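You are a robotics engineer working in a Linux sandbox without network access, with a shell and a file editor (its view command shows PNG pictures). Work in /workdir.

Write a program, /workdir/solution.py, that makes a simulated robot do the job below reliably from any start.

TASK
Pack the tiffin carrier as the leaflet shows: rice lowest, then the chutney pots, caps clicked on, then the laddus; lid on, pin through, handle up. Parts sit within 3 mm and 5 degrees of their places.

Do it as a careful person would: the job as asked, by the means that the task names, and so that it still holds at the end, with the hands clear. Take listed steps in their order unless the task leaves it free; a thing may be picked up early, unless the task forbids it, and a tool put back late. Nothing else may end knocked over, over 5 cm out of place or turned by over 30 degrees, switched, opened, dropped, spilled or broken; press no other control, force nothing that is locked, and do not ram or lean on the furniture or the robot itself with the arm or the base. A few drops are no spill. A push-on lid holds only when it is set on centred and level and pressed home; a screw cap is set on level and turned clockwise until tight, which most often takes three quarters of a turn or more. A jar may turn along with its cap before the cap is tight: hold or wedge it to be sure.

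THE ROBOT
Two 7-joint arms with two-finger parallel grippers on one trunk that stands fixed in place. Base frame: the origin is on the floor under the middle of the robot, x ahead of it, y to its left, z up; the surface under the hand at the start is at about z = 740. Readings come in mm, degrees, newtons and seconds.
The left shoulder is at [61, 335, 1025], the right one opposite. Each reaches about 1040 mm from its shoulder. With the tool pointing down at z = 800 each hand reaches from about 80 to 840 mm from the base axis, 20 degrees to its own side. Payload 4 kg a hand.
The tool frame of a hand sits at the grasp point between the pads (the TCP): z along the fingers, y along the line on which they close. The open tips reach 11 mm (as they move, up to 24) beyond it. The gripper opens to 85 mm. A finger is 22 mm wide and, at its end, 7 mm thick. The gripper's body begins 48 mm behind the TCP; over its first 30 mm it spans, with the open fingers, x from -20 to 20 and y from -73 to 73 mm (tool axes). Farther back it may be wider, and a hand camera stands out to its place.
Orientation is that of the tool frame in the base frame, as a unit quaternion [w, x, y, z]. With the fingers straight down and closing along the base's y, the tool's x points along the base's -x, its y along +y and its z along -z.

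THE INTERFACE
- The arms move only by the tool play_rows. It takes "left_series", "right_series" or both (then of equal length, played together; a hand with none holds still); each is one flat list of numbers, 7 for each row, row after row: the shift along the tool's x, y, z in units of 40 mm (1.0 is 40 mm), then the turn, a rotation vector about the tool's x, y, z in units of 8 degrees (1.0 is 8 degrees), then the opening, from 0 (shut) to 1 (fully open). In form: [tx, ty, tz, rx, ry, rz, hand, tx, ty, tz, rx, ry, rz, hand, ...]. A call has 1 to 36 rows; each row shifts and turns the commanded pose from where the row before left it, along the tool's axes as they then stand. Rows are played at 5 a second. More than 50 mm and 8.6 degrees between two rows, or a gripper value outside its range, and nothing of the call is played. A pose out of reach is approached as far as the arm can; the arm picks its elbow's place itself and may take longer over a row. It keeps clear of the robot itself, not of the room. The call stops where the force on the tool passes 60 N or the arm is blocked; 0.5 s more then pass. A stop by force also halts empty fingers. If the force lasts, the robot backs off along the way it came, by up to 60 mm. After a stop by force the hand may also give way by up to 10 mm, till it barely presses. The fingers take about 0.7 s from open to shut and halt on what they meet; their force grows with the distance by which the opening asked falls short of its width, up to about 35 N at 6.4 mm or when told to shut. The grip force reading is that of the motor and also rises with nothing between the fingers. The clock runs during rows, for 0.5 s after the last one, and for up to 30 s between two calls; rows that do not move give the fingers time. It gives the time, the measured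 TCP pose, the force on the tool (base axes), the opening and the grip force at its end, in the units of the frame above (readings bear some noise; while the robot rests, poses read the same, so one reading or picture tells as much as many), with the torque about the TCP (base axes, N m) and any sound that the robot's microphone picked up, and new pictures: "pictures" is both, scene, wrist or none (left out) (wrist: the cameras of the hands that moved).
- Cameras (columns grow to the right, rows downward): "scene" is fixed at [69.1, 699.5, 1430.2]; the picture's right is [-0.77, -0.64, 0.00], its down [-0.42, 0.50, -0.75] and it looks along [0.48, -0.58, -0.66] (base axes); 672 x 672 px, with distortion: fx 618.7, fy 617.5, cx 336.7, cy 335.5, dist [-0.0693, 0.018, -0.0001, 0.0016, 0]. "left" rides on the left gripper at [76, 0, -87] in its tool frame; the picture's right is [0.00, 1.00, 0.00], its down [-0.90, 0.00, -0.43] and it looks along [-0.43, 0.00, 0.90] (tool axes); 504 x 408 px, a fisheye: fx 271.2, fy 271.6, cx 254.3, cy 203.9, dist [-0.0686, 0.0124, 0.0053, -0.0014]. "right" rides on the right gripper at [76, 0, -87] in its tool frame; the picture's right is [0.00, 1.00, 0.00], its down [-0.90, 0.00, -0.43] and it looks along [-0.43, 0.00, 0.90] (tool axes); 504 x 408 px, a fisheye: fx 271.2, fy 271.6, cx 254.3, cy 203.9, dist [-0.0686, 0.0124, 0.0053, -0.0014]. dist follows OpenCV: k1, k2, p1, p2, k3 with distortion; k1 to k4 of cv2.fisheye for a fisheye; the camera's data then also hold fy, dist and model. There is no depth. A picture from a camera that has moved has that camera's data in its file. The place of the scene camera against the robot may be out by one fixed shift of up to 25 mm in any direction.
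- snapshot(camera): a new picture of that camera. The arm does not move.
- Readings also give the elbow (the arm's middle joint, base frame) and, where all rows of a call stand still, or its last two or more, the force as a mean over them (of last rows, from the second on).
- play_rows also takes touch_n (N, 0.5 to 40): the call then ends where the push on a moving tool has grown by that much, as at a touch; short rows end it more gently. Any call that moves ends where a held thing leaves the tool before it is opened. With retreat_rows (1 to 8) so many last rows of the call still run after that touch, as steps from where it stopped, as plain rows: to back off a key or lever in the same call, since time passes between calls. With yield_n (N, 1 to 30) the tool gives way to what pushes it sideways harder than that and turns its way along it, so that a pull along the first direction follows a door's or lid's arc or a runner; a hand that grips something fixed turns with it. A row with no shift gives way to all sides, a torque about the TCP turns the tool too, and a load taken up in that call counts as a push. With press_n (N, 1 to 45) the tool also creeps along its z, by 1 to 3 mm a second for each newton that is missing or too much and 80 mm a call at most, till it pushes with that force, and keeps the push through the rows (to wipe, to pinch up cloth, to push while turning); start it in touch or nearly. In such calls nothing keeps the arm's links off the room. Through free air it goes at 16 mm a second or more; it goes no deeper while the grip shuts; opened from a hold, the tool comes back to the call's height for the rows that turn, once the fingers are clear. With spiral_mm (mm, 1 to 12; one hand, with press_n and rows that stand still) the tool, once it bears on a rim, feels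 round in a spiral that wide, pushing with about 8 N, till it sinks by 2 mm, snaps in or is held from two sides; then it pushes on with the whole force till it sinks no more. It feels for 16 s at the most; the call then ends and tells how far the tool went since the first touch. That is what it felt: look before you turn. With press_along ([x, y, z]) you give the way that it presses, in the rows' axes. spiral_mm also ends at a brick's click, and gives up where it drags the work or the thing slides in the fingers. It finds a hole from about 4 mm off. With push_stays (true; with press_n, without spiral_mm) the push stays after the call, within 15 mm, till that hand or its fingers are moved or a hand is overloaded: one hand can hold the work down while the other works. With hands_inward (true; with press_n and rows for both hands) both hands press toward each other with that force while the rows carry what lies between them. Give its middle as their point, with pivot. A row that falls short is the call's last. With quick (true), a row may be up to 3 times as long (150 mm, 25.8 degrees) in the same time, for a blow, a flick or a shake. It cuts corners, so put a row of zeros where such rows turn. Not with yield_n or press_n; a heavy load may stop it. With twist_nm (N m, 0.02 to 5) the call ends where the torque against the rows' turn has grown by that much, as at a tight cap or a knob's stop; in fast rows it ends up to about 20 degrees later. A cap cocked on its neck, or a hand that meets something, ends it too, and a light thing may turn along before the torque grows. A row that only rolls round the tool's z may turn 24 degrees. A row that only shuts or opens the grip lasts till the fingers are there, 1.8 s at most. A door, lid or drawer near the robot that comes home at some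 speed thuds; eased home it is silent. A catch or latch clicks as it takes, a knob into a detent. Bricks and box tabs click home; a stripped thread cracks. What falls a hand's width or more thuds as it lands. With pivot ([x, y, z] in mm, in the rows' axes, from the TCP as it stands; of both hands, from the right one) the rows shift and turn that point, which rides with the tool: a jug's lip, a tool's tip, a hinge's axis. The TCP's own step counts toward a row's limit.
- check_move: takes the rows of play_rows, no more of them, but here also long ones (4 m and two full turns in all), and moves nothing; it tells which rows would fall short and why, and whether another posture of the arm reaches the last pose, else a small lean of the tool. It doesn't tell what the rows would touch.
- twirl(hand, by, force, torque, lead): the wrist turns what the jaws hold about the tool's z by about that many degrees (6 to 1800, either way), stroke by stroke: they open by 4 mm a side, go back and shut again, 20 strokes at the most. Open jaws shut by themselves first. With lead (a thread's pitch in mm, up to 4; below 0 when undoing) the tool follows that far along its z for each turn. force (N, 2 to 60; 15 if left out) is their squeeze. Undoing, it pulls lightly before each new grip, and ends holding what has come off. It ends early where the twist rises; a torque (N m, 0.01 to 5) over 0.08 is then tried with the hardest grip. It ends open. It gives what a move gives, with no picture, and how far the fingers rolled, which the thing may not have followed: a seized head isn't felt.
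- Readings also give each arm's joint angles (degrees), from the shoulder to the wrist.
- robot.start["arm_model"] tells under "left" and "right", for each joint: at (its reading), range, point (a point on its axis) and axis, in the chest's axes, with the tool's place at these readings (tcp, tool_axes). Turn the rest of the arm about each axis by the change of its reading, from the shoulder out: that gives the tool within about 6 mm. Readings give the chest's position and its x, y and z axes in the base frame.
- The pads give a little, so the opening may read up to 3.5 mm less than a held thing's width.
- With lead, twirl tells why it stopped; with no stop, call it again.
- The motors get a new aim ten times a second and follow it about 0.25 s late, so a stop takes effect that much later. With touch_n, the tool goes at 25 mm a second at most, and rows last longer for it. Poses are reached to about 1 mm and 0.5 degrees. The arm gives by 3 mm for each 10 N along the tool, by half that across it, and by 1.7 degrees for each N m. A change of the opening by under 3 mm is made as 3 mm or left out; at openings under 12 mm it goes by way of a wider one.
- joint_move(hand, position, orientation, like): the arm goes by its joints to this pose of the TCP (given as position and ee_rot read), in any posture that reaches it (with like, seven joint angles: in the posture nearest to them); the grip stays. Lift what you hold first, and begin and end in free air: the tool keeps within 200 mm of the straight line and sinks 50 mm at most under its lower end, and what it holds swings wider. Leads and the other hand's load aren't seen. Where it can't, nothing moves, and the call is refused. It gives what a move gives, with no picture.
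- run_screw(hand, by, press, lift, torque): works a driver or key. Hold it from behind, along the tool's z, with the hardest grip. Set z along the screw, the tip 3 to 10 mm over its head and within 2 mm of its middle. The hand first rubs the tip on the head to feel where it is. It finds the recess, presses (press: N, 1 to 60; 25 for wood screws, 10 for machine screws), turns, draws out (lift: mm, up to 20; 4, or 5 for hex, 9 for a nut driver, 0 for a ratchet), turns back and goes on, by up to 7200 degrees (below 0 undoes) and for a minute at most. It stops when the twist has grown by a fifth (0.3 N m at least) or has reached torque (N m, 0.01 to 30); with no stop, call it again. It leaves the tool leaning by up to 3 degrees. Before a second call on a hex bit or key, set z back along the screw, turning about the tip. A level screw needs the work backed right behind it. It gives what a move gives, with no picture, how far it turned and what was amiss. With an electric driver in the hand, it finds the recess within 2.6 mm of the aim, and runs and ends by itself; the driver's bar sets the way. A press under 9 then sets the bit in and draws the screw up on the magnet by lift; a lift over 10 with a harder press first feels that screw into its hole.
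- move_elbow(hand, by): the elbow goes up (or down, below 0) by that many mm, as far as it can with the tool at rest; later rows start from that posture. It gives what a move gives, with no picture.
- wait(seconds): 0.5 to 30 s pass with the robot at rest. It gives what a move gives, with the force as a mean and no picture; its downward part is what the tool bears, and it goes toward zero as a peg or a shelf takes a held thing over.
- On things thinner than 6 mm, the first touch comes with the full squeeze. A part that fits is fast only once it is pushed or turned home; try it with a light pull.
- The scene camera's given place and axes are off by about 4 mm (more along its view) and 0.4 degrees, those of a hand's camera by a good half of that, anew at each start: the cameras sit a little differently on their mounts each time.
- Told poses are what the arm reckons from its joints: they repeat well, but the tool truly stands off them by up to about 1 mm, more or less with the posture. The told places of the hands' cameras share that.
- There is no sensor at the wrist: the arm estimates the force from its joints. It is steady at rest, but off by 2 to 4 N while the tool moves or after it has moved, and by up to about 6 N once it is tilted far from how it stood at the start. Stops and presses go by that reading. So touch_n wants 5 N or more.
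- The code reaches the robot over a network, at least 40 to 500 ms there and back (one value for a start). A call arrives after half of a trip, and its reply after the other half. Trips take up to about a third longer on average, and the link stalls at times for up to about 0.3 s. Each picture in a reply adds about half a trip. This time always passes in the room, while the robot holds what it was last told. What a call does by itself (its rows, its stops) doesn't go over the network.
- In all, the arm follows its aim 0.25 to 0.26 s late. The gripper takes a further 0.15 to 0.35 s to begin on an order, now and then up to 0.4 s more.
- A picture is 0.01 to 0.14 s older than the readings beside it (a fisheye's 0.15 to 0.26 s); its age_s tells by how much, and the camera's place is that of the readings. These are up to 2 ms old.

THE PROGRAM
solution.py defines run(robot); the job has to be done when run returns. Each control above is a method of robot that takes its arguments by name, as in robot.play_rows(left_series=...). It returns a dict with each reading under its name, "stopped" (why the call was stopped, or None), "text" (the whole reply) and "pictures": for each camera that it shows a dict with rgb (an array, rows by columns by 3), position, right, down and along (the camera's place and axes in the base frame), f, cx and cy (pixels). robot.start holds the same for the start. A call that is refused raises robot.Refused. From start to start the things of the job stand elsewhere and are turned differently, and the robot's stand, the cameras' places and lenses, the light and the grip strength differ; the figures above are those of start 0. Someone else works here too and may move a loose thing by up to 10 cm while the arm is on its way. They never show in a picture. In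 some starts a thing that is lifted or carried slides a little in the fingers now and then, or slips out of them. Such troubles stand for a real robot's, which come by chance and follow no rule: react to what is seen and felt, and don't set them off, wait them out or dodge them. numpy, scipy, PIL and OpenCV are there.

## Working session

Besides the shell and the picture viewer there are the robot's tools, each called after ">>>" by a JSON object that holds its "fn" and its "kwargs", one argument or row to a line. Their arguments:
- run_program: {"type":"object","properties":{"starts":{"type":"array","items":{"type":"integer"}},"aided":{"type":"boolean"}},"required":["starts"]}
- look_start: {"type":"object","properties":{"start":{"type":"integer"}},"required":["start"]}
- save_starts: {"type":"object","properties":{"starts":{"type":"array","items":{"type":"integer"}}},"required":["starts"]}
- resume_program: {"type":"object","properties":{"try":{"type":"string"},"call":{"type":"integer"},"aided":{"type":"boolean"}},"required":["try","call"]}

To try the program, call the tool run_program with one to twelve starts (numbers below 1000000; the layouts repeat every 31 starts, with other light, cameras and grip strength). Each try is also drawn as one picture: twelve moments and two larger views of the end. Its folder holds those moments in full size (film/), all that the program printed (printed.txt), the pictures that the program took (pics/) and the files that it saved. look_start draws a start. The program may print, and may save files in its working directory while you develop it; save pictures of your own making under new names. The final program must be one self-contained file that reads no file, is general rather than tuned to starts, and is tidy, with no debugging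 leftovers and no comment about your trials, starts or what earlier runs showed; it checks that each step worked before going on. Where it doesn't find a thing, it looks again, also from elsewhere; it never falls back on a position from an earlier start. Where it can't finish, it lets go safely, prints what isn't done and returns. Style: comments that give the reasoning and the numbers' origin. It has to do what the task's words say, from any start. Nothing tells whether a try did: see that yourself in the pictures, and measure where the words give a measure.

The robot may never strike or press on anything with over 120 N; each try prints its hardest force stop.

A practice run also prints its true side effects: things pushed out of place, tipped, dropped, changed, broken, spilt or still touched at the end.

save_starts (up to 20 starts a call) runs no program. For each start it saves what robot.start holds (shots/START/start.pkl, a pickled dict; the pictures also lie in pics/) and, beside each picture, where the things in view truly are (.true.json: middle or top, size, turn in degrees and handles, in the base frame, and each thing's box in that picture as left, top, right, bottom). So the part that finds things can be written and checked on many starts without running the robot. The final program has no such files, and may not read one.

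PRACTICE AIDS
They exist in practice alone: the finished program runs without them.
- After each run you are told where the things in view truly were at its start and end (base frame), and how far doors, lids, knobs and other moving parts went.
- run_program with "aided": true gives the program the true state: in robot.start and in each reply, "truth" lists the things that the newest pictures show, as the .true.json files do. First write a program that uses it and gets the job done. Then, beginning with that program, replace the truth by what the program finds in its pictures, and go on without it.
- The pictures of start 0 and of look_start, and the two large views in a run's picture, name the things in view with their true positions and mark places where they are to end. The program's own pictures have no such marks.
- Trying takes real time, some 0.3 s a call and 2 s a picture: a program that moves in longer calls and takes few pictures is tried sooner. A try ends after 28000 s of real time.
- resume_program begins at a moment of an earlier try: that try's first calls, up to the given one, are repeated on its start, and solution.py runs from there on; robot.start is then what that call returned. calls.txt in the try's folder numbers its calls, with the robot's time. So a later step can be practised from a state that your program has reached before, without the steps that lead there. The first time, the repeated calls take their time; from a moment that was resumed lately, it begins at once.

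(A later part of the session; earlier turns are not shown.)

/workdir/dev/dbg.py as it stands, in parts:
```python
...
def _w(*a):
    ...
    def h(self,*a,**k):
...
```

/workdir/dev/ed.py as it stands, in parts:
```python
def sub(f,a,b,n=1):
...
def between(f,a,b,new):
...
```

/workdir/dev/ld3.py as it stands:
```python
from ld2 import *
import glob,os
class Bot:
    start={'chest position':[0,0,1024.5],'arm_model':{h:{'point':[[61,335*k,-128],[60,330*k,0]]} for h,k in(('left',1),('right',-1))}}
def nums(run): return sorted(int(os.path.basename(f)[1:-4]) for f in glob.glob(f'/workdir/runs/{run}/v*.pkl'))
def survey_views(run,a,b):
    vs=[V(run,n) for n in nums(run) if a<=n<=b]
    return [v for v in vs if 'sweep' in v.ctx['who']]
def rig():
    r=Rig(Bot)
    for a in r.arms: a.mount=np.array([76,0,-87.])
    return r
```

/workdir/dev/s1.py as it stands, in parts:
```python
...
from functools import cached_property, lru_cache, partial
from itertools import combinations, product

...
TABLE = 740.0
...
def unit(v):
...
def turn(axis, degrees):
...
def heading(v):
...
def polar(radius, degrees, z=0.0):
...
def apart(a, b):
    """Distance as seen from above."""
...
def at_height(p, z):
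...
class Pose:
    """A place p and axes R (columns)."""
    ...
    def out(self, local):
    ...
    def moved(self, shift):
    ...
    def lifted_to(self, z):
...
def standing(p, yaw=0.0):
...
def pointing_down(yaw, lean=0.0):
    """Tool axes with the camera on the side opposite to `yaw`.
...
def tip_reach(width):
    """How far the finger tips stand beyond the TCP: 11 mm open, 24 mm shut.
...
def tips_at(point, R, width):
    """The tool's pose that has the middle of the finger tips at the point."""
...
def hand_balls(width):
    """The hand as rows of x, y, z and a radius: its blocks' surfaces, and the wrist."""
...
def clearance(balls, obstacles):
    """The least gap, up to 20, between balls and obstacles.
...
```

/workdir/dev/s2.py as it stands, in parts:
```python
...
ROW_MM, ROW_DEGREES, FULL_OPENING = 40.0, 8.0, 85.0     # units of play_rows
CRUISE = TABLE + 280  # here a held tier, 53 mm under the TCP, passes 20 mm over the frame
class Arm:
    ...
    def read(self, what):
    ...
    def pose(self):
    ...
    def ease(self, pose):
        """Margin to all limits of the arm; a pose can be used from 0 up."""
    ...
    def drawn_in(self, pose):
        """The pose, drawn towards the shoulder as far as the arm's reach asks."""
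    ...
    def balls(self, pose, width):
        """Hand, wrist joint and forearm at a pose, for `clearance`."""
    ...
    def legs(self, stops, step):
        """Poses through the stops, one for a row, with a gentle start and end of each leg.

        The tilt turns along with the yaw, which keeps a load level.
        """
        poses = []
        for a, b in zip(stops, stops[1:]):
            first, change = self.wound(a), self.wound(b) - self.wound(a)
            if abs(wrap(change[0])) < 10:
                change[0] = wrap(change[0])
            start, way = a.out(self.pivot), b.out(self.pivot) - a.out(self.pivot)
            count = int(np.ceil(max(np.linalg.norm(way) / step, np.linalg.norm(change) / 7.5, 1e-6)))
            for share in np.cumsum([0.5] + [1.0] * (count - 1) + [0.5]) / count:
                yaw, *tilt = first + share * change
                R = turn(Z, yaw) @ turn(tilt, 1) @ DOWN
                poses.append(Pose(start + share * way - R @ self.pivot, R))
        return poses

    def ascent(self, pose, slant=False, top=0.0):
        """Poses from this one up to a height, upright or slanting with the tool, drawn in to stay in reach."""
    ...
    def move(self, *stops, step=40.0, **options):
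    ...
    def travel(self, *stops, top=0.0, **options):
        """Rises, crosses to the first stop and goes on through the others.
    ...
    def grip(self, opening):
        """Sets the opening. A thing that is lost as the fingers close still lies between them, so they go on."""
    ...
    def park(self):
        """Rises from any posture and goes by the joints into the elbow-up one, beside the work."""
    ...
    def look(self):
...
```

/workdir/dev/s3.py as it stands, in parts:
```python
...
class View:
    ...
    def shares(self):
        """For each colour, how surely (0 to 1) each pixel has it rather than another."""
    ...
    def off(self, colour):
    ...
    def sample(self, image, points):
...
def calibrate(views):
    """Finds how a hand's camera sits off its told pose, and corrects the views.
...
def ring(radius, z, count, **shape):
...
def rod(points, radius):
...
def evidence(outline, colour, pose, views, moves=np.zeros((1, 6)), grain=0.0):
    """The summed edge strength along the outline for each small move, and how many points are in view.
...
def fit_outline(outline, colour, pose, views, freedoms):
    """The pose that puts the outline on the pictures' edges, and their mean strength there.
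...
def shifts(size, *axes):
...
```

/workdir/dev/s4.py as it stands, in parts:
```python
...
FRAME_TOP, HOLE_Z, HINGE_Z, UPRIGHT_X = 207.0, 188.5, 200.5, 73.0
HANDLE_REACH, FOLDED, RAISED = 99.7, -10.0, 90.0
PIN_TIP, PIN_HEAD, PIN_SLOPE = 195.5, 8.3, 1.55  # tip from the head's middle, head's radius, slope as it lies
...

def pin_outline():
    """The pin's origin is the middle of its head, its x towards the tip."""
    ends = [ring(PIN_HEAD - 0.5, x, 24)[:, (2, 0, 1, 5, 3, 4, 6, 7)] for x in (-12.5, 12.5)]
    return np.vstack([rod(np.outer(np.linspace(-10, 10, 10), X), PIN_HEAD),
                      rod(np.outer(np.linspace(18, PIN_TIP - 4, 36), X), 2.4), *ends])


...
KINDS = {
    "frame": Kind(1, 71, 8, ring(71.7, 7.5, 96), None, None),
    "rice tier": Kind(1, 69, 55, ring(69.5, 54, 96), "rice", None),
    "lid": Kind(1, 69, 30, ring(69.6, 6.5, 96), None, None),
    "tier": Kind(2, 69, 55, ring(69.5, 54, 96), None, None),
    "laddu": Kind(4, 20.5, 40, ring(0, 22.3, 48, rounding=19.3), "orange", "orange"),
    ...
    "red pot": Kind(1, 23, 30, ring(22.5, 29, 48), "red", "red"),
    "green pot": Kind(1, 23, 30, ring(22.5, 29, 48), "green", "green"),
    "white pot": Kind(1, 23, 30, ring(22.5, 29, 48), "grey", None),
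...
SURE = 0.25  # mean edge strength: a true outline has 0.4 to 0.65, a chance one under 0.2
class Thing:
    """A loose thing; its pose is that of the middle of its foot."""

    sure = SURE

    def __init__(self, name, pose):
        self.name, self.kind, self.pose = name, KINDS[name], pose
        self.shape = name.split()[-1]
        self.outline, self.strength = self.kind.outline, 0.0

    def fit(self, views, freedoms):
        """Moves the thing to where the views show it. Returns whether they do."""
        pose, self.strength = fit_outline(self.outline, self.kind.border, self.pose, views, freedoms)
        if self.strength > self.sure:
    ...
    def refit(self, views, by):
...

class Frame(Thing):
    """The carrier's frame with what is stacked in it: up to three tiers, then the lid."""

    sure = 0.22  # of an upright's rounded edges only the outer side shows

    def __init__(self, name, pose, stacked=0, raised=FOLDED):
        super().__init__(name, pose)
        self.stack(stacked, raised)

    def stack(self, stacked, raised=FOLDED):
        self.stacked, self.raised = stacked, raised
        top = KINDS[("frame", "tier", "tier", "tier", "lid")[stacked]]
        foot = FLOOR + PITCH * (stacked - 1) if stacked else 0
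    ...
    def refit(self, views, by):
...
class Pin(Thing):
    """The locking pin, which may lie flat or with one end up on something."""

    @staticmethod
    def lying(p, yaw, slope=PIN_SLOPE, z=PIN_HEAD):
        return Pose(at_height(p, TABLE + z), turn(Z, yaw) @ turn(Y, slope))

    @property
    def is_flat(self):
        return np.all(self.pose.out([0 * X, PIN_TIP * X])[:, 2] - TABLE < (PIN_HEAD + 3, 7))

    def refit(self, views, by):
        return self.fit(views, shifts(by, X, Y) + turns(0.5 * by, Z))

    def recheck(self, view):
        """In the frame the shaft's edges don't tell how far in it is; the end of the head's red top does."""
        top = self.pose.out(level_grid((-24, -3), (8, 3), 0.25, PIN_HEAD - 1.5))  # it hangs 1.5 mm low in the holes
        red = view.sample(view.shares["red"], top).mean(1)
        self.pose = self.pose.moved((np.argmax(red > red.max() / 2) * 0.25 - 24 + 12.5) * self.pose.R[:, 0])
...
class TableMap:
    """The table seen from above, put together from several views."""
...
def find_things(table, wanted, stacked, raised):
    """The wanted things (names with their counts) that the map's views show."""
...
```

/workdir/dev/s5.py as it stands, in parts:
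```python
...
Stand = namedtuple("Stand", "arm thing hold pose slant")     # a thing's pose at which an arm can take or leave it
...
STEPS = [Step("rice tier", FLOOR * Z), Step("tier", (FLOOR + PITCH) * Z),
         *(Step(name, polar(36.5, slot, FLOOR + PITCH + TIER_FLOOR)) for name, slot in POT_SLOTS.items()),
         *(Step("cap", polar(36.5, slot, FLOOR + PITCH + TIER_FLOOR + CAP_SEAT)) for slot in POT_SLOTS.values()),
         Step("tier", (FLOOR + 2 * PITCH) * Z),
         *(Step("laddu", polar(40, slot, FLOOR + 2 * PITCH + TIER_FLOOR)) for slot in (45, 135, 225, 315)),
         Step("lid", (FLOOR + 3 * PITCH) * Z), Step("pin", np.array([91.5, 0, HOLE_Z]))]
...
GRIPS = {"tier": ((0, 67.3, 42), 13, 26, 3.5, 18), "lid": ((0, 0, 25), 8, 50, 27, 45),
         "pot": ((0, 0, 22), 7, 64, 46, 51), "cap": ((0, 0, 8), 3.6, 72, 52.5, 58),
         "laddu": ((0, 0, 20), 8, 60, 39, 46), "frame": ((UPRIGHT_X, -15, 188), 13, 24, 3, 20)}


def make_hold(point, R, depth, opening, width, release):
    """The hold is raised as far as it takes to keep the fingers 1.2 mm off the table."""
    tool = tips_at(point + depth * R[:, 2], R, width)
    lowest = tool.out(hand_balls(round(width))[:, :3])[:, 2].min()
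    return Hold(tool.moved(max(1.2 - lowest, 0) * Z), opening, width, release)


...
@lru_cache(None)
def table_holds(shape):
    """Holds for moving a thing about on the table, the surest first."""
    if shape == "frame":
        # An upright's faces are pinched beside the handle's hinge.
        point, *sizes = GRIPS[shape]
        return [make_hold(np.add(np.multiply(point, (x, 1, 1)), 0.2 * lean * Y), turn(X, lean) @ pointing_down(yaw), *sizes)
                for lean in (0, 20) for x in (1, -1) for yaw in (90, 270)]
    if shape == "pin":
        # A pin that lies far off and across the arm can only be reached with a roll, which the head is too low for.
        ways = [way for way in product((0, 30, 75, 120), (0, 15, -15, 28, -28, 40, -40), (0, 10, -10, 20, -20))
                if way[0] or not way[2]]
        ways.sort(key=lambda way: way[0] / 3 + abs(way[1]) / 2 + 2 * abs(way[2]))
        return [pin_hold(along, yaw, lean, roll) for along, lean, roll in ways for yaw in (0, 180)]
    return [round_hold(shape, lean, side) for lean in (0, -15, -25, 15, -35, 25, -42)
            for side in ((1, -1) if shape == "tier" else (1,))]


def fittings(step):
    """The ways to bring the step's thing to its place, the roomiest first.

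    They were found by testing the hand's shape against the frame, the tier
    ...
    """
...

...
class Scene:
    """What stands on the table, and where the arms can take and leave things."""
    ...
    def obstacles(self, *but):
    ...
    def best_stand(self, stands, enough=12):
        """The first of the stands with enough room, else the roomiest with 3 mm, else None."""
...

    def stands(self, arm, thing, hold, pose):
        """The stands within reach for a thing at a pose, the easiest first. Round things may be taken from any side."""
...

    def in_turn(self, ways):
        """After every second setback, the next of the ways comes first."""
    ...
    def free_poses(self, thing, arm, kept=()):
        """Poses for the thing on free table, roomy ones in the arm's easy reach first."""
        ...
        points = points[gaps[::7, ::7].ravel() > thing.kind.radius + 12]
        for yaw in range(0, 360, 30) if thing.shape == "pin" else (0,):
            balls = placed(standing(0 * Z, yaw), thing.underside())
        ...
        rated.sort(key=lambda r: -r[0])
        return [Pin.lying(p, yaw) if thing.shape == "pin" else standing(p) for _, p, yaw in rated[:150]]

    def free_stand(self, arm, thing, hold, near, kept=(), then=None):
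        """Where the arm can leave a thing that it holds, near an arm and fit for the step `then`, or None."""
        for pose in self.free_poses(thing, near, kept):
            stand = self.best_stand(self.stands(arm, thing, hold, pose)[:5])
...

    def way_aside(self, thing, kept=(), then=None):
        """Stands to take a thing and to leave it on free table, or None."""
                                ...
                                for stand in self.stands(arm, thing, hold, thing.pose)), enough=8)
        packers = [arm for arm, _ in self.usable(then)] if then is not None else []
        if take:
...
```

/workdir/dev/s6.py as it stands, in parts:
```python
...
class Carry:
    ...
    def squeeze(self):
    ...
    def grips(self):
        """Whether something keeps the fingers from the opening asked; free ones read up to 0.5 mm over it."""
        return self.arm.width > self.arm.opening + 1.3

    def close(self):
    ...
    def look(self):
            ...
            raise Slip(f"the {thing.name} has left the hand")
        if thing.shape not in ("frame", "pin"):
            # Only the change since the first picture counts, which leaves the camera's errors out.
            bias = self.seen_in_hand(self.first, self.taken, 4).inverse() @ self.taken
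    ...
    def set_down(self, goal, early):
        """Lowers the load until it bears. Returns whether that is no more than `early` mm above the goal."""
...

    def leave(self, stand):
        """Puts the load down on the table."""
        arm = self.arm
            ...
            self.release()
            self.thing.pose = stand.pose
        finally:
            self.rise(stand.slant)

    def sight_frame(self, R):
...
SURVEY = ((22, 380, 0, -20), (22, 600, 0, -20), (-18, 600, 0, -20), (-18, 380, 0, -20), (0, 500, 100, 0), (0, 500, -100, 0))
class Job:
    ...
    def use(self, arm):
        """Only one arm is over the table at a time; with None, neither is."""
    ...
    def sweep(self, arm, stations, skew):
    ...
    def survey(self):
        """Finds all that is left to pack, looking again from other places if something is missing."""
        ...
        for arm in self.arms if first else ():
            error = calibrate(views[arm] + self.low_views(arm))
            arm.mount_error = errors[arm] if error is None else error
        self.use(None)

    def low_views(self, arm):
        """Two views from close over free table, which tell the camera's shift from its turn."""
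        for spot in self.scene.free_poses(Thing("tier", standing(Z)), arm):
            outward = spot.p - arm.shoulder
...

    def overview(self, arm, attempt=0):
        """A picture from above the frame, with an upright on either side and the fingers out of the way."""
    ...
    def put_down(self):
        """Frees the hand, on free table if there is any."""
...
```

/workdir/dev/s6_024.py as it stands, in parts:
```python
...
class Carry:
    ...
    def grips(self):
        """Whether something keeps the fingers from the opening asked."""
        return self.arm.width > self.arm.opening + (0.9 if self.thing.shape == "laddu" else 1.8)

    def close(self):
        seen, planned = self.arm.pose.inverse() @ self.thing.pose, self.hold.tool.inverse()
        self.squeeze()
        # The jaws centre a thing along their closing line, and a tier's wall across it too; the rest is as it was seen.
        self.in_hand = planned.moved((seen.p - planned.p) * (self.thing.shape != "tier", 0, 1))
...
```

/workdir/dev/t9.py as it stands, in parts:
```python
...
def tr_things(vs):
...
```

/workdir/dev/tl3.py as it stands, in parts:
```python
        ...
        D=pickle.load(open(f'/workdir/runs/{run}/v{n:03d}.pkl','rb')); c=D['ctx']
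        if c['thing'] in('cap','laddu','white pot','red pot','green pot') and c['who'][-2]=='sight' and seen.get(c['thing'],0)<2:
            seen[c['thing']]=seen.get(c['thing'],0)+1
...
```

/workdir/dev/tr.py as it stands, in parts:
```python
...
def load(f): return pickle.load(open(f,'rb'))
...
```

View /workdir/v/a.png

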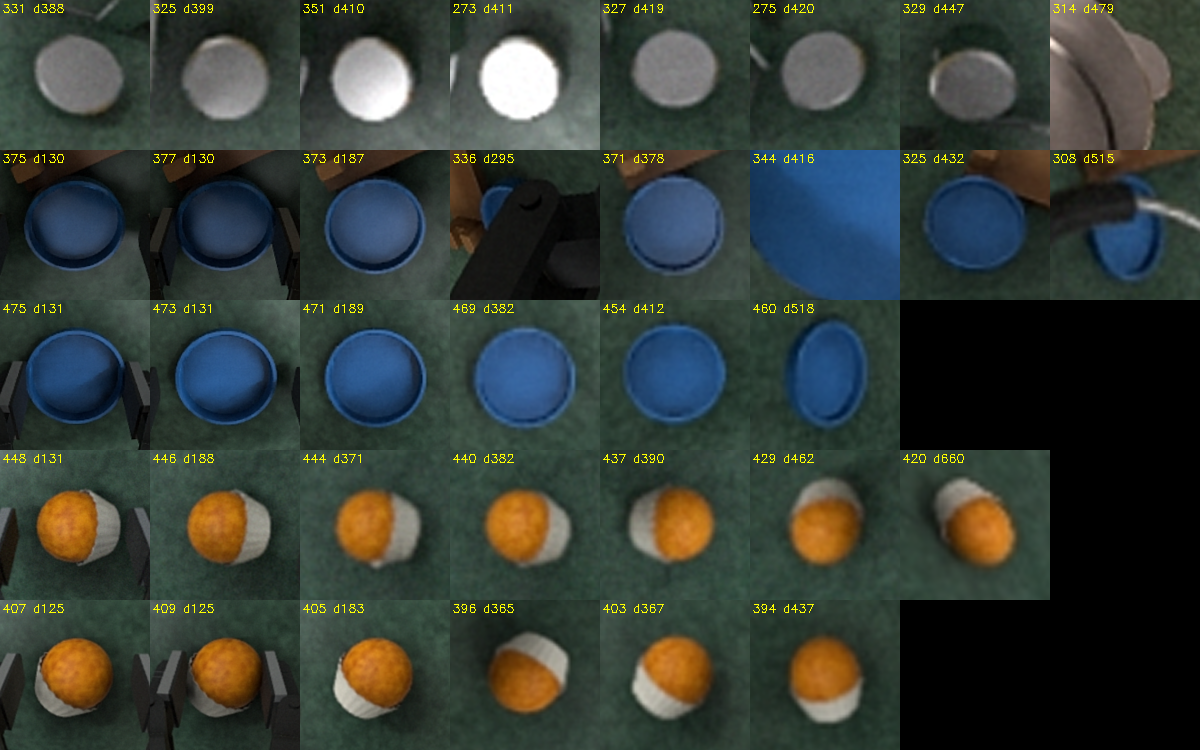

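```bash
cd /workdir/dev; sed -i "s/c\['who'\]\[-2\]=='sight'/'sight' in c['who']/" tl3.py; python tl3.py && echo ok
```

```text
ok
```

View /workdir/v/a.png

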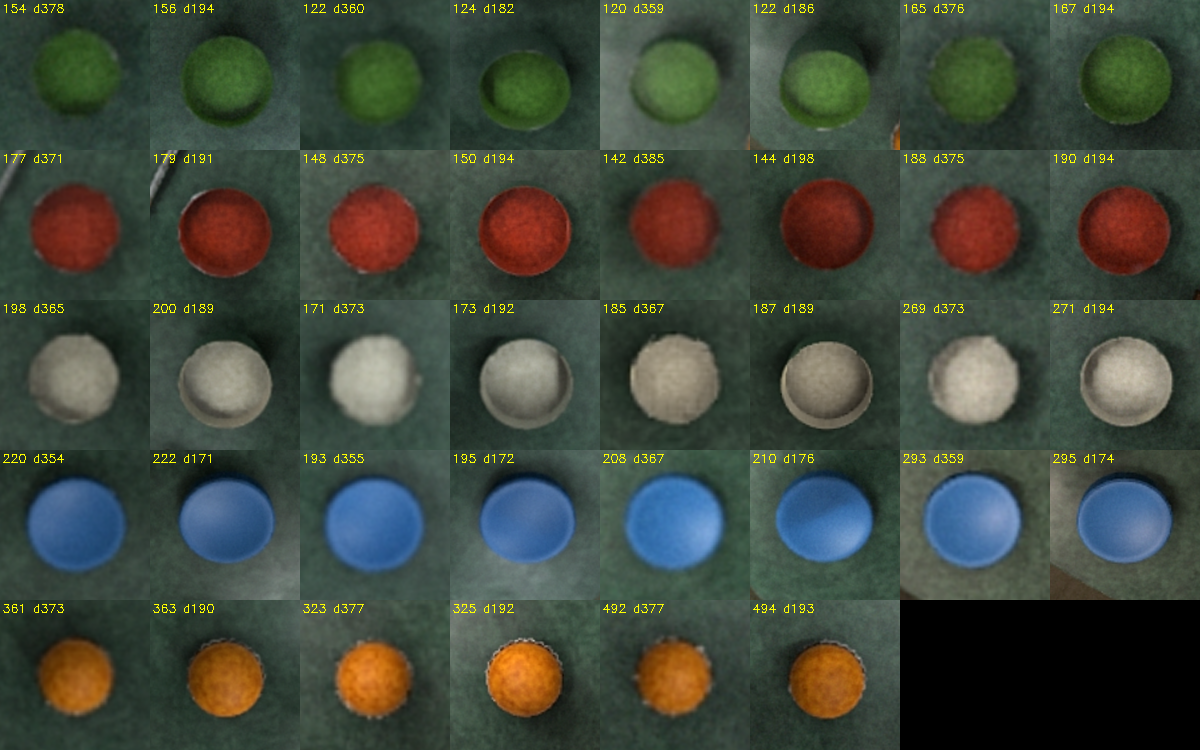

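```bash
cd /workdir/dev; cat > tl4.py <<'E'
from tl3 import *
import resource
vs=[V('023_start0',n) for n in nums('023_start0') if 256<=n<=335]
vs=[v for v in vs if np.linalg.norm(v.camera.p-(558,-86,755))<520]; print(len(vs))
for r in (19,19.5,20,20.5,21,22,22.5):
    print(r,[f"{fit_outline(ring(r,z,48),None,standing((558,-86,740)),vs,shifts(4,X,Y))[1]:.2f}" for z in (0,27,29,30,31)])
del vs
v=V('027_start0',503); v0=V('027_start0',500); cv2.imwrite('/workdir/v/a.png',np.hstack([bgr(v0),bgr(v)]))
print(resource.getrusage(0).ru_maxrss//1024)
vs=survey_views('027_start4',0,33); t0=time.process_time()
tb=TableMap(vs); th=find_things(tb,Counter(['frame']+[s.name for s in STEPS]),0,FOLDED); print(len(th),time.process_time()-t0,resource.getrusage(0).ru_maxrss//1024,sum(len(v.edge_maps) for v in vs),len(tb.levels))
E
python tl4.py
```

```text
17
19 ['0.10', '0.25', '0.27', '0.28', '0.28']
19.5 ['0.10', '0.29', '0.30', '0.30', '0.30']
20 ['0.10', '0.32', '0.32', '0.32', '0.32']
20.5 ['0.11', '0.35', '0.35', '0.34', '0.33']
21 ['0.11', '0.38', '0.37', '0.35', '0.34']
22 ['0.12', '0.41', '0.38', '0.36', '0.33']
22.5 ['0.12', '0.41', '0.37', '0.35', '0.33']
188
16 11.970261594 463 71 6
```

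View /workdir/v/a.png

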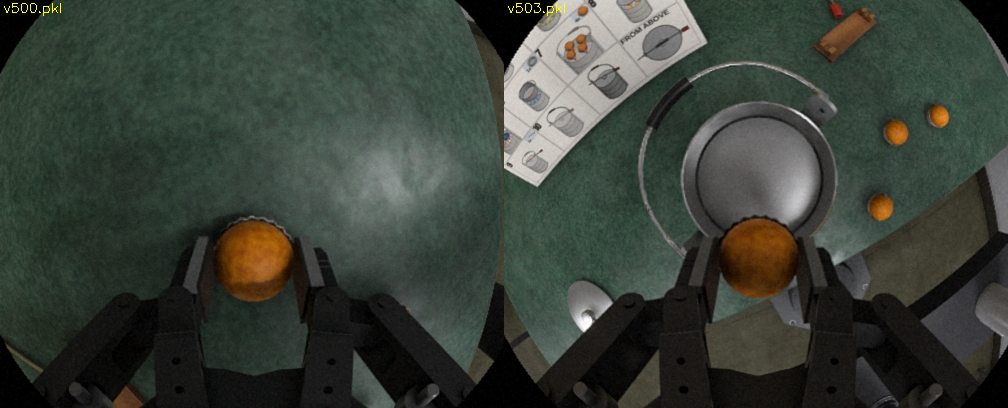

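```bash
cd /workdir/dev; cat > tl5.py <<'E'
from tl3 import *
def surveys(run):
    L=[]; last=-9
    for n in nums(run):
        D=pickle.load(open(f'/workdir/runs/{run}/v{n:03d}.pkl','rb'))
        if 'sweep' in D['ctx']['who']:
            if n-last>6 or len(L[-1])>=12 and D['hand']!=hand or (len(L[-1])>=16): L.append([])
            L[-1].append(n); last=n; hand=D['hand']
    return [l for l in L if len(l)>=10]
def hollow(th,vs,r,depth):
    """edge strength where the floor meets the far wall"""
    tot=cnt=0; top=th.kind.height
    for v in vs:
        ray=th.pose.p+top*Z-v.camera.p; off=depth*np.hypot(*ray[:2])/-ray[2]
        if off<2.5 or np.linalg.norm(ray)>620: continue
        o=ring(r,top-depth,48); o=o[o[:,:2]@unit(ray[:2])*off/r>2.2]
        if len(o):
            t,c=evidence(o,None,th.pose,[v]); tot+=t[0]; cnt+=c
    return tot/max(cnt,1),cnt
def cup(th,vs):
    n=polar(np.cos(.5),np.arange(0,360,10),np.sin(.5)); P=th.pose.p+21*Z+19*n; tot=w=1e-6
    for v in vs:
        k=np.clip((unit(v.camera.p-P)*n).sum(1)-.3,0,1)*v.sample(v.shown,P); tot=tot+k*(1-v.sample(v.shares['orange'],P)); w=w+k
    m=(tot/w)@n/36; return np.hypot(*m[:2]),heading(-m)
if __name__=='__main__':
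  for run in('023_start0','025_start5','025_start6','027_start8','027_start0','027_start26','024_start1','024_start2'):
    for L in surveys(run)[1:]:
        vs=[V(run,n) for n in L]; T=tr_things(vs); s=''
        for t in T:
            if not 739<t['centre'][2]<765: continue
            p=standing(at_height(t['centre'],TABLE)); f='*' if t.get('tilt',0)>20 else ''
            if t['name']=='laddu': th=Thing('laddu',p); th.refit(vs,6); a,b=cup(th,vs); s+=f" L{f}{a:.2f}"+(f"@{b:.0f}" if f else '')
            if t['name']=='blue pot cap': th=Thing('cap',p); th.refit(vs,6); s+=f" C{f}{hollow(th,vs,25,9.5)[0]:.2f}"
            if t['name']=='chutney pot': th=Thing('white pot',p); th.refit(vs,6); s+=f" P{f}{hollow(th,vs,21,9)[0]:.2f}"
        print(run,L[0],len(L),' '.join(sorted(s.split())))
E
python tl5.py 2>&1 | cut -c1-150 | head -50
```

```text
023_start0 180 12 C0.13 C0.15 C0.19 L0.02 L0.02 L0.05 L0.12 P0.18 P0.22 P0.31
023_start0 256 12 C0.15 C0.17 C0.18 L0.00 L0.02 L0.07 L0.10 P*0.06 P0.18
023_start0 282 12 C0.15 C0.15 C0.23 L0.02 L0.03 L0.05 L0.12 P*0.02 P0.17
023_start0 308 12 C0.15 C0.17 C0.17 L0.02 L0.02 L0.04 L0.08 P*0.07 P0.19
023_start0 334 12 C0.16 C0.17 C0.18 L0.04 L0.05 L0.07 L0.10 P*0.08 P0.17
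025_start5 121 12 C0.17 C0.17 C0.18 L0.02 L0.08 L0.10 L0.12 P0.16 P0.26 P0.30
025_start5 304 12 C*0.36 C0.19 L0.01 L0.04 L0.07 L0.11
025_start5 439 12 C*0.35 L0.01 L0.02 L0.08 L0.13
025_start5 527 12 C*0.33 L0.02 L0.03 L0.09 L0.12
025_start5 607 12 C0.12 L0.02 L0.02 L0.07 L0.12
025_start5 881 12 
025_start5 911 12 
025_start5 941 12 
025_start5 973 12 
025_start5 1003 12 
025_start5 1033 12 
025_start6 82 12 C0.15 C0.17 C0.20 L0.03 L0.03 L0.07 L0.19 P0.15 P0.29 P0.34
025_start6 414 12 L*0.13@173 L0.07 L0.08 L0.18
025_start6 474 12 L0.08 L0.08 L0.18
027_start8 55 12 C0.13 C0.13 C0.15 L0.05 L0.08 L0.09 L0.12 P0.17 P0.23 P0.34
027_start8 373 12 L*0.16@53 L0.07 L0.08 L0.15
027_start0 101 12 C0.16 C0.19 C0.19 L0.03 L0.05 L0.06 L0.10 P0.18 P0.21 P0.24
027_start0 197 12 C0.16 C0.19 C0.19 L0.03 L0.06 L0.07 L0.10 P0.16 P0.19
027_start0 385 12 C0.17 L0.03 L0.06 L0.06 L0.10
027_start0 508 12 L0.03 L0.05 L0.07
027_start0 538 12 L0.03 L0.11 L0.16
027_start0 568 12 L0.03 L0.04 L0.10
027_start0 600 12 L0.02 L0.08 L0.08
027_start0 630 12 L0.03 L0.12 L0.15
027_start0 660 12 L0.03 L0.06 L0.09
027_start26 84 12 C0.10 C0.12 C0.19 L0.07 L0.08 L0.10 L0.12 P0.15 P0.26 P0.32
027_start26 238 12 C0.10 C0.10 C0.21 L0.08 L0.08 L0.09 L0.14 P0.23
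027_start26 277 12 C0.09 C0.10 C0.20 L0.06 L0.07 L0.07 L0.14 P0.23
024_start1 99 12 C0.08 C0.13 C0.16 L0.03 L0.08 L0.11 L0.15 P0.25 P0.28 P0.28
024_start1 232 12 C0.07 C0.15 C0.16 L0.07 L0.11 L0.12 L0.14 P0.24 P0.30
024_start1 391 12 C0.07 C0.16 L0.07 L0.10 L0.13 L0.14
024_start1 469 12 C0.07 L0.07 L0.12 L0.14 L0.15
024_start1 528 12 C0.14 L0.06 L0.10 L0.11 L0.15
024_start2 79 12 C0.15 C0.16 C0.18 L0.04 L0.04 L0.06 L0.11 P0.15 P0.29 P0.30
024_start2 295 12 C0.14 C0.18 C0.18 L0.02 L0.03 L0.05 L0.10 P0.18
```

```bash
cd /workdir/dev; mkdir -p bak27; cp s?.py dbg.py bak27/; cat ed.py; cat > p1.py <<'E'
from ed import *
# slow legs also turn slowly
sub('s2.py','''        The tilt turns along with the yaw, which keeps a load level.
''','''        The tilt turns along with the yaw, which keeps a load level. Short
        steps turn slowly too: the wrist lags, and would cut a fast swing by 4 mm.
''')
sub('s2.py','np.linalg.norm(change) / 7.5, 1e-6','np.linalg.norm(change) / min(step / 2, 7.5), 1e-6')
sub('s4.py' if 'def pin_outline' in open('s4.py').read() else 's3.py','''def pin_outline():
    """The pin's origin is the middle of its head, its x towards the tip."""
    ends = [ring(PIN_HEAD - 0.5, x, 24)[:, (2, 0, 1, 5, 3, 4, 6, 7)] for x in (-12.5, 12.5)]
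    return np.vstack([rod(np.outer(np.linspace(-10, 10, 10), X), PIN_HEAD),
                      rod(np.outer(np.linspace(18, PIN_TIP - 4, 36), X), 2.4), *ends])
''','''def drum(radius, length):
    """A cylinder whose axis is x."""
    ends = [ring(radius - 0.5, x * length, 24)[:, (2, 0, 1, 5, 3, 4, 6, 7)] for x in (-0.5, 0.5)]
    return np.vstack([rod(np.outer(np.linspace(-0.4, 0.4, 10) * length, X), radius), *ends])


def pin_outline():
    """The pin's origin is the middle of its head, its x towards the tip."""
    return np.vstack([drum(PIN_HEAD, 25), rod(np.outer(np.linspace(18, PIN_TIP - 4, 36), X), 2.4)])
''')
sub('s4.py','''    sure = SURE

    def __init__(self, name, pose):''','''    sure, tilt, is_round = SURE, 0, True

    def __init__(self, name, pose):''')
sub('s4.py','''class Frame(Thing):
    """The carrier's frame with what is stacked in it: up to three tiers, then the lid."""

    sure = 0.22  # of an upright's rounded edges only the outer side shows
''','''class Fallen(Thing):
    """A small thing that lies upside down, or on its side with its top towards +x.

    Its pose is that of the table under its middle.
    """

    # On its side: its tilt, and the height of its middle.
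    LYING = {"pot": (90, 22.5), "cap": (90, 26.5), "laddu": (71, 19.3)}

    def __init__(self, name, pose, upside_down=False):
        super().__init__(name, pose)
        tilt, self.middle = self.LYING[self.shape]
        self.tilt, self.is_round = 180 if upside_down else tilt, upside_down
        if self.shape == "pot":
            self.kind = self.kind._replace(border=None)
        if self.tilt == 90:
            self.outline = drum(self.middle, self.kind.height) + self.middle * np.eye(8)[2]
            self.kind = self.kind._replace(radius=np.hypot(self.middle, self.kind.height / 2), height=2 * self.middle)


class Frame(Thing):
    """The carrier's frame with what is stacked in it: up to three tiers, then the lid."""

    sure = 0.22  # of an upright's rounded edges only the outer side shows
    is_round = False
''')
sub('s4.py','''    """The locking pin, which may lie flat or with one end up on something."""
''','''    """The locking pin, which may lie flat or with one end up on something."""

    is_round = False
''')
# planning
sub('s5.py','''def table_holds(shape):
    """Holds for moving a thing about on the table, the surest first."""
''','''def table_holds(shape, tilt=0):
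    """Holds for moving a thing about on the table, the surest first."""
    if 0 < tilt < 180:
        return [make_hold(Fallen.LYING[shape][1] * Z, pointing_down(yaw, lean), PAD, *GRIPS[shape][2:])
                for lean in (0, -15, 15, -30) for yaw in (0, 180)]
''')
sub('s5.py','''def fittings(step):''','''def strokes(thing, hold):
    """Pairs of tool poses, in a fallen thing's axes, between which the hand turns it upright.

    Near the table the hand can lean from -50 to 40 degrees, so a stroke makes
    a quarter turn. Leaning pads reach 16 mm below their middle, which is
    therefore kept 17 mm from the face that is down before or after the stroke.
    """
    half, side = KINDS[thing.name].height / 2, np.sign(hold.tool.R[1, 1])
    level = 22.3 if thing.shape == "laddu" else 17
    beside, middle = max(17 - half, 0) * X, thing.middle * Z
    ways = [(level * Z, middle - beside), (middle + beside, level * Z)][thing.tilt < 180:]
    leans = side * min(thing.tilt, 90) * np.array([-0.5, 0.5]) - 5
    axes = [pointing_down(90 - 90 * side, lean) for lean in leans]
    return [[tips_at(point + PAD * R[:, 2], R, hold.width) for point, R in zip(way, axes)] for way in ways]


def fittings(step):''')
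sub('s5.py','''def make_hold(point''','''PAD = 11.0  # half a pad's width


def make_hold(point''')
sub('s5.py','''"laddu": ((0, 0, 20), 8, 60, 39, 46), "frame": ((UPRIGHT_X, -15, 188), 13, 24, 3, 20)}


PAD''','''"laddu": ((0, 0, 20), 8, 60, 39, 46), "frame": ((UPRIGHT_X, -15, 188), 13, 24, 3, 20)}
PAD''')
between('s5.py','    def stands(self, arm, thing, hold, pose):','    def in_turn','''    @staticmethod
    def stands(arm, thing, hold, pose, least=1):
        """The stands within reach for a thing at a pose, the easiest first. Round things may be taken from any side."""
        poses = [standing(pose.p, yaw) for yaw in range(0, 360, 12)] if thing.is_round else [pose]
        rated = [(arm.ease(pose @ hold.tool), n) for n, pose in enumerate(poses)]
        return [Stand(arm, thing, hold, poses[n], False) for ease, n in sorted(rated, reverse=True) if ease > least]

''')
sub('s5.py','for yaw in range(0, 360, 30) if thing.shape == "pin" else (0,):','for yaw in (0,) if thing.is_round else range(0, 360, 30):')
sub('s5.py','''        return [Pin.lying(p, yaw) if thing.shape == "pin" else standing(p) for _, p, yaw in rated[:150]]''','''        return ((Pin.lying if thing.shape == "pin" else standing)(p, yaw) for _, p, yaw in rated)''')
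sub('s5.py','for pose in self.free_poses(thing, near, kept):','for pose in islice(self.free_poses(thing, near, kept), 150):')
sub('s1.py','import combinations, product','import combinations, islice, product')
between('s5.py','    def way_aside(self','        packers =','''    def any_stand(self, thing):
        """A stand to take the thing at all, if need be near the arm's true limits, which lie at an ease of -6."""
        for least in (1, -3):
            stand = self.best_stand((stand for hold in table_holds(thing.shape, thing.tilt) for arm in self.in_turn(self.arms)
                                     for stand in self.stands(arm, thing, hold, thing.pose, least)), enough=8)
            if stand:
                return stand

    def can_turn(self, stand):
        """Whether the arm has reach and room to turn a fallen thing upright at the stand."""
        arm, thing, hold = stand[:3]
        ends = [stand.pose @ tool for stroke in strokes(thing, hold) for tool in stroke]
        poses = ends + [stand.pose @ hold.tool, arm.drawn_in(ends[-1].lifted_to(CRUISE))]
        return all(arm.ease(pose) > 2 for pose in poses[:-1]) and arm.ease(poses[-1]) > -1 \\
            and all(clearance(arm.balls(pose, hold.opening), self.obstacles(thing)) > 10 for pose in poses)

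    def way_upright(self, thing):
        """Stands to take a fallen thing and to turn it upright, or None."""
        take = self.any_stand(thing)
        for pose in islice(self.free_poses(thing, take.arm), 3000) if take else ():
            leave = self.best_stand(filter(self.can_turn, self.stands(take.arm, thing, take.hold, pose)))
            if leave:
                return take, leave

    def way_aside(self, thing, kept=(), then=None):
        """Stands to take a thing and to leave it on free table, or None."""
        take = self.any_stand(thing)
''')
# carrying
sub('s6.py','''        """Whether something keeps the fingers from the opening asked; free ones read up to 0.5 mm over it."""
        return self.arm.width > self.arm.opening + 1.3
''','''        """Whether something keeps the fingers from the opening asked.

        Free ones read up to 0.5 mm over it and, unless they are nearly shut, no force.
        """
        arm = self.arm
        return arm.width > arm.opening + 1.3 or arm.opening > 20 and arm.read("finger_force") > 1.5
''')
sub('s6.py','''        if thing.shape not in ("frame", "pin"):
            # Only''','''        if thing.is_round:
            # Only''')
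sub('s6.py','''    def leave(self, stand):
        """Puts the load down on the table."""''','''    def turn_upright(self, pose):
        """Between the strokes the fingers stay on either side of the thing, so that it can't roll off."""
        arm = self.arm
        arm.pivot = (tip_reach(self.hold.width) - PAD) * Z
        for stroke in strokes(self.thing, self.hold):
            start, end = (pose @ tool for tool in stroke)
            arm.move(arm.pose.moved(5 * Z), start.moved(5 * Z), start, step=6, still=2)
            try:
                self.squeeze()
                arm.move(start.moved(18 * Z), end.moved(18 * Z), end.moved(8 * Z), step=6, still=2)
                self.set_down(end, 0)
            finally:
                arm.grip(self.hold.release + 3)
        arm.pivot = np.zeros(3)

    def leave(self, stand, upright=False):
        """Puts the load down on the table."""''')
sub('s6.py','''            self.thing.pose = stand.pose
        finally:''','''            self.thing.pose = stand.pose
            if upright:
                self.turn_upright(stand.pose)
        finally:''')
sub('s6.py','for spot in self.scene.free_poses(Thing("tier", standing(Z)), arm):','for spot in islice(self.scene.free_poses(Thing("tier", standing(Z)), arm), 150):')
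E
python p1.py; cat e16.py | head -40; cat mk2.sh
```

```text
def sub(f,a,b,n=1):
    s=open(f).read(); assert s.count(a)>=1,(f,a); assert n==0 or s.count(a)==n,(f,a,s.count(a)); open(f,'w').write(s.replace(a,b))
def between(f,a,b,new):
    s=open(f).read(); i=s.index(a); j=s.index(b,i); open(f,'w').write(s[:i]+new+s[j:])


def run(robot):
    rig=Rig(robot); arm=rig.right
    rig.left.park(); arm.park()
    arm.travel(arm.station(0,480,1040,0,-20),opening=85); arm.look()
    T=[t for t in rig.reading['truth'] if t['name']=='laddu']
    others=[t for t in rig.reading['truth']]
    T=[t for t in T if 330<apart(t['centre'],arm.shoulder)<640]
    T.sort(key=lambda t:-min(apart(t['centre'],o['centre'])-(70 if 'tiffin' in o['name'] else 25) for o in others if o is not t))
    hold=round_hold('laddu',-20)
    def g(o,still=3):
        try: arm.play([],o,still=still); s=''
        except Slip: s='!'
        return f"{arm.width:.1f}/{arm.read('finger_force'):.1f}{s}"
    for n,t in enumerate(T[:2]):
        p=at_height(t['centre'],TABLE); tool=standing(p,heading(p-arm.shoulder)+180)@hold.tool
        arm.travel(*arm.ascent(tool)[::-1],opening=60)
        for pre,o in ((60,39),(60,38.5),(60,38),(60,37.5),(60,37),(46,39),(46,38.5),(46,38),(46,37.5),(46,37),(46,36),(46,38),(46,37.5),(46,38),(46,37.5)):
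            g(pre); print(n,pre,o,g(o),g(o,1),g(o,1))
        g(46)
        if n==1:
            print('hard',g(25),g(25),g(25)); g(60); arm.look(); print('after',g(39),g(60),g(38),g(60))
        g(60); arm.play(arm.ascent(tool)[1:])
#!/bin/bash
cd /workdir/dev; cat "$@" > /workdir/solution.py
```

```bash
cd /workdir/dev; cat > p2.py <<'E'
from ed import *
between('s6.py','    def low_views(self, arm):','    def overview','''    def close_views(self, arm, point):
        """Views of a point of the table from 200 mm off, from as many as three sides."""
        views, obstacles = [], self.scene.obstacles()
        for lean, yaw in product((0, 20, -40, -20), range(0, 360, 20)):
            R = pointing_down(yaw, lean)
            way = arm.ascent(Pose(at_height(point, TABLE) - 110 * R[:, 2], R))
            if len(views) < 3 and all(apart(way[0].out(arm.mount), view.camera.p) > 110 for view in views) \\
                    and arm.ease(way[0]) > 1 and all(clearance(arm.balls(p, FULL_OPENING), obstacles) > 15 for p in way):
                self.use(arm).travel(*way[::-1], opening=FULL_OPENING)
                views.append(arm.look())
        return views

''')
sub('s6.py','''            error = calibrate(views[arm] + self.low_views(arm))
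''','''            # Views from close over free table tell the camera's shift from its turn.
            spots = islice(self.scene.free_poses(Thing("tier", standing(Z)), arm), 1)
            error = calibrate(views[arm] + [view for spot in spots for view in self.close_views(arm, spot.p)])
''')
E
python p2.py; cat > e17.py <<'E'


def run(robot):
    global strokes
    job=Job(robot)
    for arm in job.arms: arm.park()
    job.survey(); sc=job.scene; real=strokes; arm=job.rig.right
    def tr(p):
        t=min((t for t in job.rig.reading['truth']),key=lambda t:apart(t['centre'],p)); return f"{t['name']} d{(t['centre']-p)} tilt{t.get('tilt')} yaw{t.get('yaw')}"
    made=[]
    for name,over in (('red pot',0),('green pot',1),('white pot',1),('cap',1),('cap',0),('laddu',0),('laddu',0)):
      try:
        th=min((t for t in sc.loose if t.name==name and type(t) is Thing),key=lambda t:apart(t.pose.p,arm.shoulder))
        f=Fallen(name,th.pose,True); f.kind=th.kind; sc.loose[sc.loose.index(th)]=f
        if name=='laddu': strokes=lambda t,h:[real(Fallen('laddu',t.pose),h._replace(tool=standing(0*Z,180)@h.tool))[0][::-1]] and [[standing(0*Z,180)@p for p in real(Fallen('laddu',t.pose),h._replace(tool=standing(0*Z,180)@h.tool))[0][::-1]]]
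        else: strokes=lambda t,h:real(t,h)[:1+over]
        t0=time.time(); way=sc.way_upright(f); print(name,over,'plan',round(time.time()-t0,1),way and way[1].pose.p,way and round(way[1].pose.yaw))
        job.take(way[0]).leave(way[1],True)
        g=Fallen(name,standing(f.pose.p,f.pose.yaw+180),bool(over)); sc.loose[sc.loose.index(f)]=g
        vs=job.close_views(way[0].arm,g.pose.p); p=g.pose.p
        print('  ->',len(vs),tr(p),g.refit(vs,8),round(g.strength,2),g.pose.p-p); made.append(g)
      except Trouble as e:
        print('T',e); job.put_down(); break
    strokes=real
    job.use(None); [job.sweep(a,SURVEY,0) for a in job.arms[::-1]]
    _w('MADE')
    for g in made:
      try:
        way=sc.way_upright(g); job.take(way[0]).leave(way[1],True)
        th=Thing(g.name,standing(g.pose.p)); sc.loose[sc.loose.index(g)]=th
        vs=job.close_views(way[0].arm,th.pose.p); p=th.pose.p; print('up',g.name,g.tilt,tr(p),th.refit(vs,8),round(th.strength,2))
      except Trouble as e:
        print('T',g.name,e); job.put_down()
E
bash mk2.sh s1.py s2.py s3.py s4.py s5.py s6.py dbg.py e17.py; python - <<'E'
exec(open('/workdir/dev/ld3.py').read()) if 0 else None
import sys; sys.path.insert(0,'/workdir/dev')
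from ld3 import *
vs=survey_views('027_start4',0,33); tb=TableMap(vs); th=find_things(tb,Counter(['frame']+[s.name for s in STEPS]),0,FOLDED)
r=rig(); sc=Scene(tb,th,list(r.arms),0)
for name,over in(('red pot',0),('cap',1),('laddu',0)):
    t=next(t for t in sc.loose if t.name==name); f=Fallen(name,standing(t.pose.p,77),bool(over)); sc.loose[sc.loose.index(t)]=f
    t0=time.time(); w=sc.way_upright(f); print(name,time.time()-t0,w and (w[0].arm.name,w[1].pose.p,w[1].pose.yaw))
    for s in strokes(f,w[0].hold): print([(p.p,round(p.out(hand_balls(round(w[0].hold.width))[:,:3])[:,2].min(),1)) for p in s])
E
```

```text
red pot 0.0891573429107666 ('right', array([ 567., -268.,  740.]), -59.99999999999999)
[(array([10.2,  0. , 29.4]), np.float64(7.0)), (array([-6.9,  0. , 25.2]), np.float64(1.5))]
cap 0.19359278678894043 ('right', array([ 504., -562.,  740.]), -108.00000000000001)
[(array([ 7.3,  0. , 23.1]), np.float64(1.4)), (array([-17.6,   0. ,  33.8]), np.float64(10.9))]
[(array([18.8,  0. , 32.6]), np.float64(10.9)), (array([-6.1,  0. , 24.3]), np.float64(1.4))]
laddu 0.08446526527404785 ('right', array([ 567., -268.,  740.]), 59.99999999999999)
[(array([ 7.6,  0. , 28.2]), np.float64(3.8)), (array([-5.9,  0. , 32.4]), np.float64(7.2))]
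```

>>> {"fn": "run_program", "kwargs": {
  "starts": [1,7],
  "aided": true
}}

```text
start 1: the program ran to its end; ended at 366 s after 135 calls; force stops 0; side effects: none; picture: runs/028_start1/film.png
truly, at the start (base frame, mm): tiffin frame middle [573.0, -39.0, 843.0], turned -93.0 degrees; rice tier middle [515.0, 140.0, 767.0], turned 180.0 degrees; tiffin tier middle [769.0, 151.0, 767.0], turned -77.0 degrees; tiffin tier middle [704.0, 408.0, 767.0], turned -95.0 degrees; chutney pot middle [447.0, -38.0, 755.0], turned -170.0 degrees; chutney pot middle [567.0, -329.0, 755.0], turned 81.0 degrees; chutney pot middle [524.0, -451.0, 755.0], turned 95.0 degrees; laddu middle [725.0, -98.0, 759.0], turned 90.0 degrees; laddu middle [670.0, -533.0, 759.0], turned -157.0 degrees; laddu middle [523.0, -168.0, 759.0], turned -15.0 degrees; laddu middle [740.0, -433.0, 759.0], turned -172.0 degrees; tiffin lid middle [502.0, 398.0, 755.0], turned -149.0 degrees; locking pin middle [747.0, -317.0, 746.0], turned 42.0 degrees; blue pot cap middle [608.0, -172.0, 745.0], turned -42.0 degrees; blue pot cap middle [510.0, -249.0, 745.0], turned -107.0 degrees; blue pot cap middle [427.0, -416.0, 745.0], turned 75.0 degrees
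truly, at the end (base frame, mm): tiffin frame middle [573.0, -39.0, 843.0], turned -93.0 degrees; rice tier middle [515.0, 140.0, 767.0], turned 180.0 degrees; tiffin tier middle [769.0, 151.0, 767.0], turned -77.0 degrees; tiffin tier middle [704.0, 408.0, 767.0], turned -95.0 degrees; chutney pot middle [551.0, -407.0, 755.0], turned -46.0 degrees; chutney pot middle [501.0, -561.0, 763.0], turned 148.0 degrees; chutney pot middle [524.0, -451.0, 755.0], turned 95.0 degrees; laddu middle [725.0, -98.0, 759.0], turned 90.0 degrees; laddu middle [670.0, -533.0, 759.0], turned -157.0 degrees; laddu middle [523.0, -168.0, 759.0], turned -15.0 degrees; laddu middle [740.0, -433.0, 759.0], turned -172.0 degrees; tiffin lid middle [502.0, 398.0, 755.0], turned -149.0 degrees; locking pin middle [747.0, -317.0, 746.0], turned 42.0 degrees; blue pot cap middle [608.0, -172.0, 745.0], turned -42.0 degrees; blue pot cap middle [510.0, -249.0, 745.0], turned -107.0 degrees; blue pot cap middle [427.0, -416.0, 745.0], turned 75.0 degrees
truly, parts that move: tiffin handle turns from -100 (shut) to 0 (open) degrees: -100 at the start, -100 to -100 on the way, -100 at the end
red pot 0 plan 0.1 [ 504. -562.  740.] -120
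  -> 3 chutney pot d[-3.  1. 23.] tilt88 yaw148.0 False 0.17 [0. 0. 0.]
green pot 1 plan 0.1 [ 525. -352.  740.] -60
T the right arm was stopped in row 18 (right hand): the held thing left the tool
T red pot the red pot is no longer where it was

start 7: the program crashed; ended at 435 s after 131 calls; force stops 0; side effects: none; picture: runs/028_start7/film.png
truly, at the start (base frame, mm): tiffin frame middle [543.0, 18.0, 843.0], turned -89.0 degrees; rice tier middle [468.0, 183.0, 767.0], turned -88.0 degrees; tiffin tier middle [702.0, 150.0, 767.0], turned -88.0 degrees; tiffin tier middle [674.0, 396.0, 767.0], turned -117.0 degrees; chutney pot middle [469.0, -461.0, 755.0], turned 99.0 degrees; chutney pot middle [712.0, -65.0, 755.0], turned 111.0 degrees; chutney pot middle [536.0, -264.0, 755.0], turned -176.0 degrees; laddu middle [807.0, -84.0, 759.0], turned 152.0 degrees; laddu middle [394.0, -403.0, 759.0], turned 115.0 degrees; laddu middle [413.0, 21.0, 759.0], turned 99.0 degrees; laddu middle [799.0, -226.0, 759.0], turned 55.0 degrees; tiffin lid middle [482.0, 369.0, 755.0], turned -86.0 degrees; locking pin middle [573.0, -391.0, 746.0], turned 173.0 degrees; blue pot cap middle [521.0, -162.0, 745.0], turned -93.0 degrees; blue pot cap middle [445.0, -317.0, 745.0], turned 109.0 degrees; blue pot cap middle [590.0, -542.0, 745.0], turned 80.0 degrees
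truly, at the end (base frame, mm): 
red pot 0 plan 0.1 [ 483. -604.  740.] -144
  -> 3 chutney pot d[ 0. -1. 23.] tilt88 yaw120.0 False 0.18 [0. 0. 0.]
green pot 1 plan 0.1 [ 504. -478.  740.] -72
Traceback (most recent call last):
  File "solution.py", line 2013, in run
    print('  ->',len(vs),tr(p),g.refit(vs,8),round(g.strength,2),g.pose.p-p); made.append(g)
                         ~~^^^
  File "solution.py", line 2001, in tr
    t=min((t for t in job.rig.reading['truth']),key=lambda t:apart(t['centre'],p)); return f"{t['name']} d{(t['centre']-p)} tilt{t.get('tilt')} yaw{t.get('yaw')}"
ValueError: min() iterable argument is empty
```

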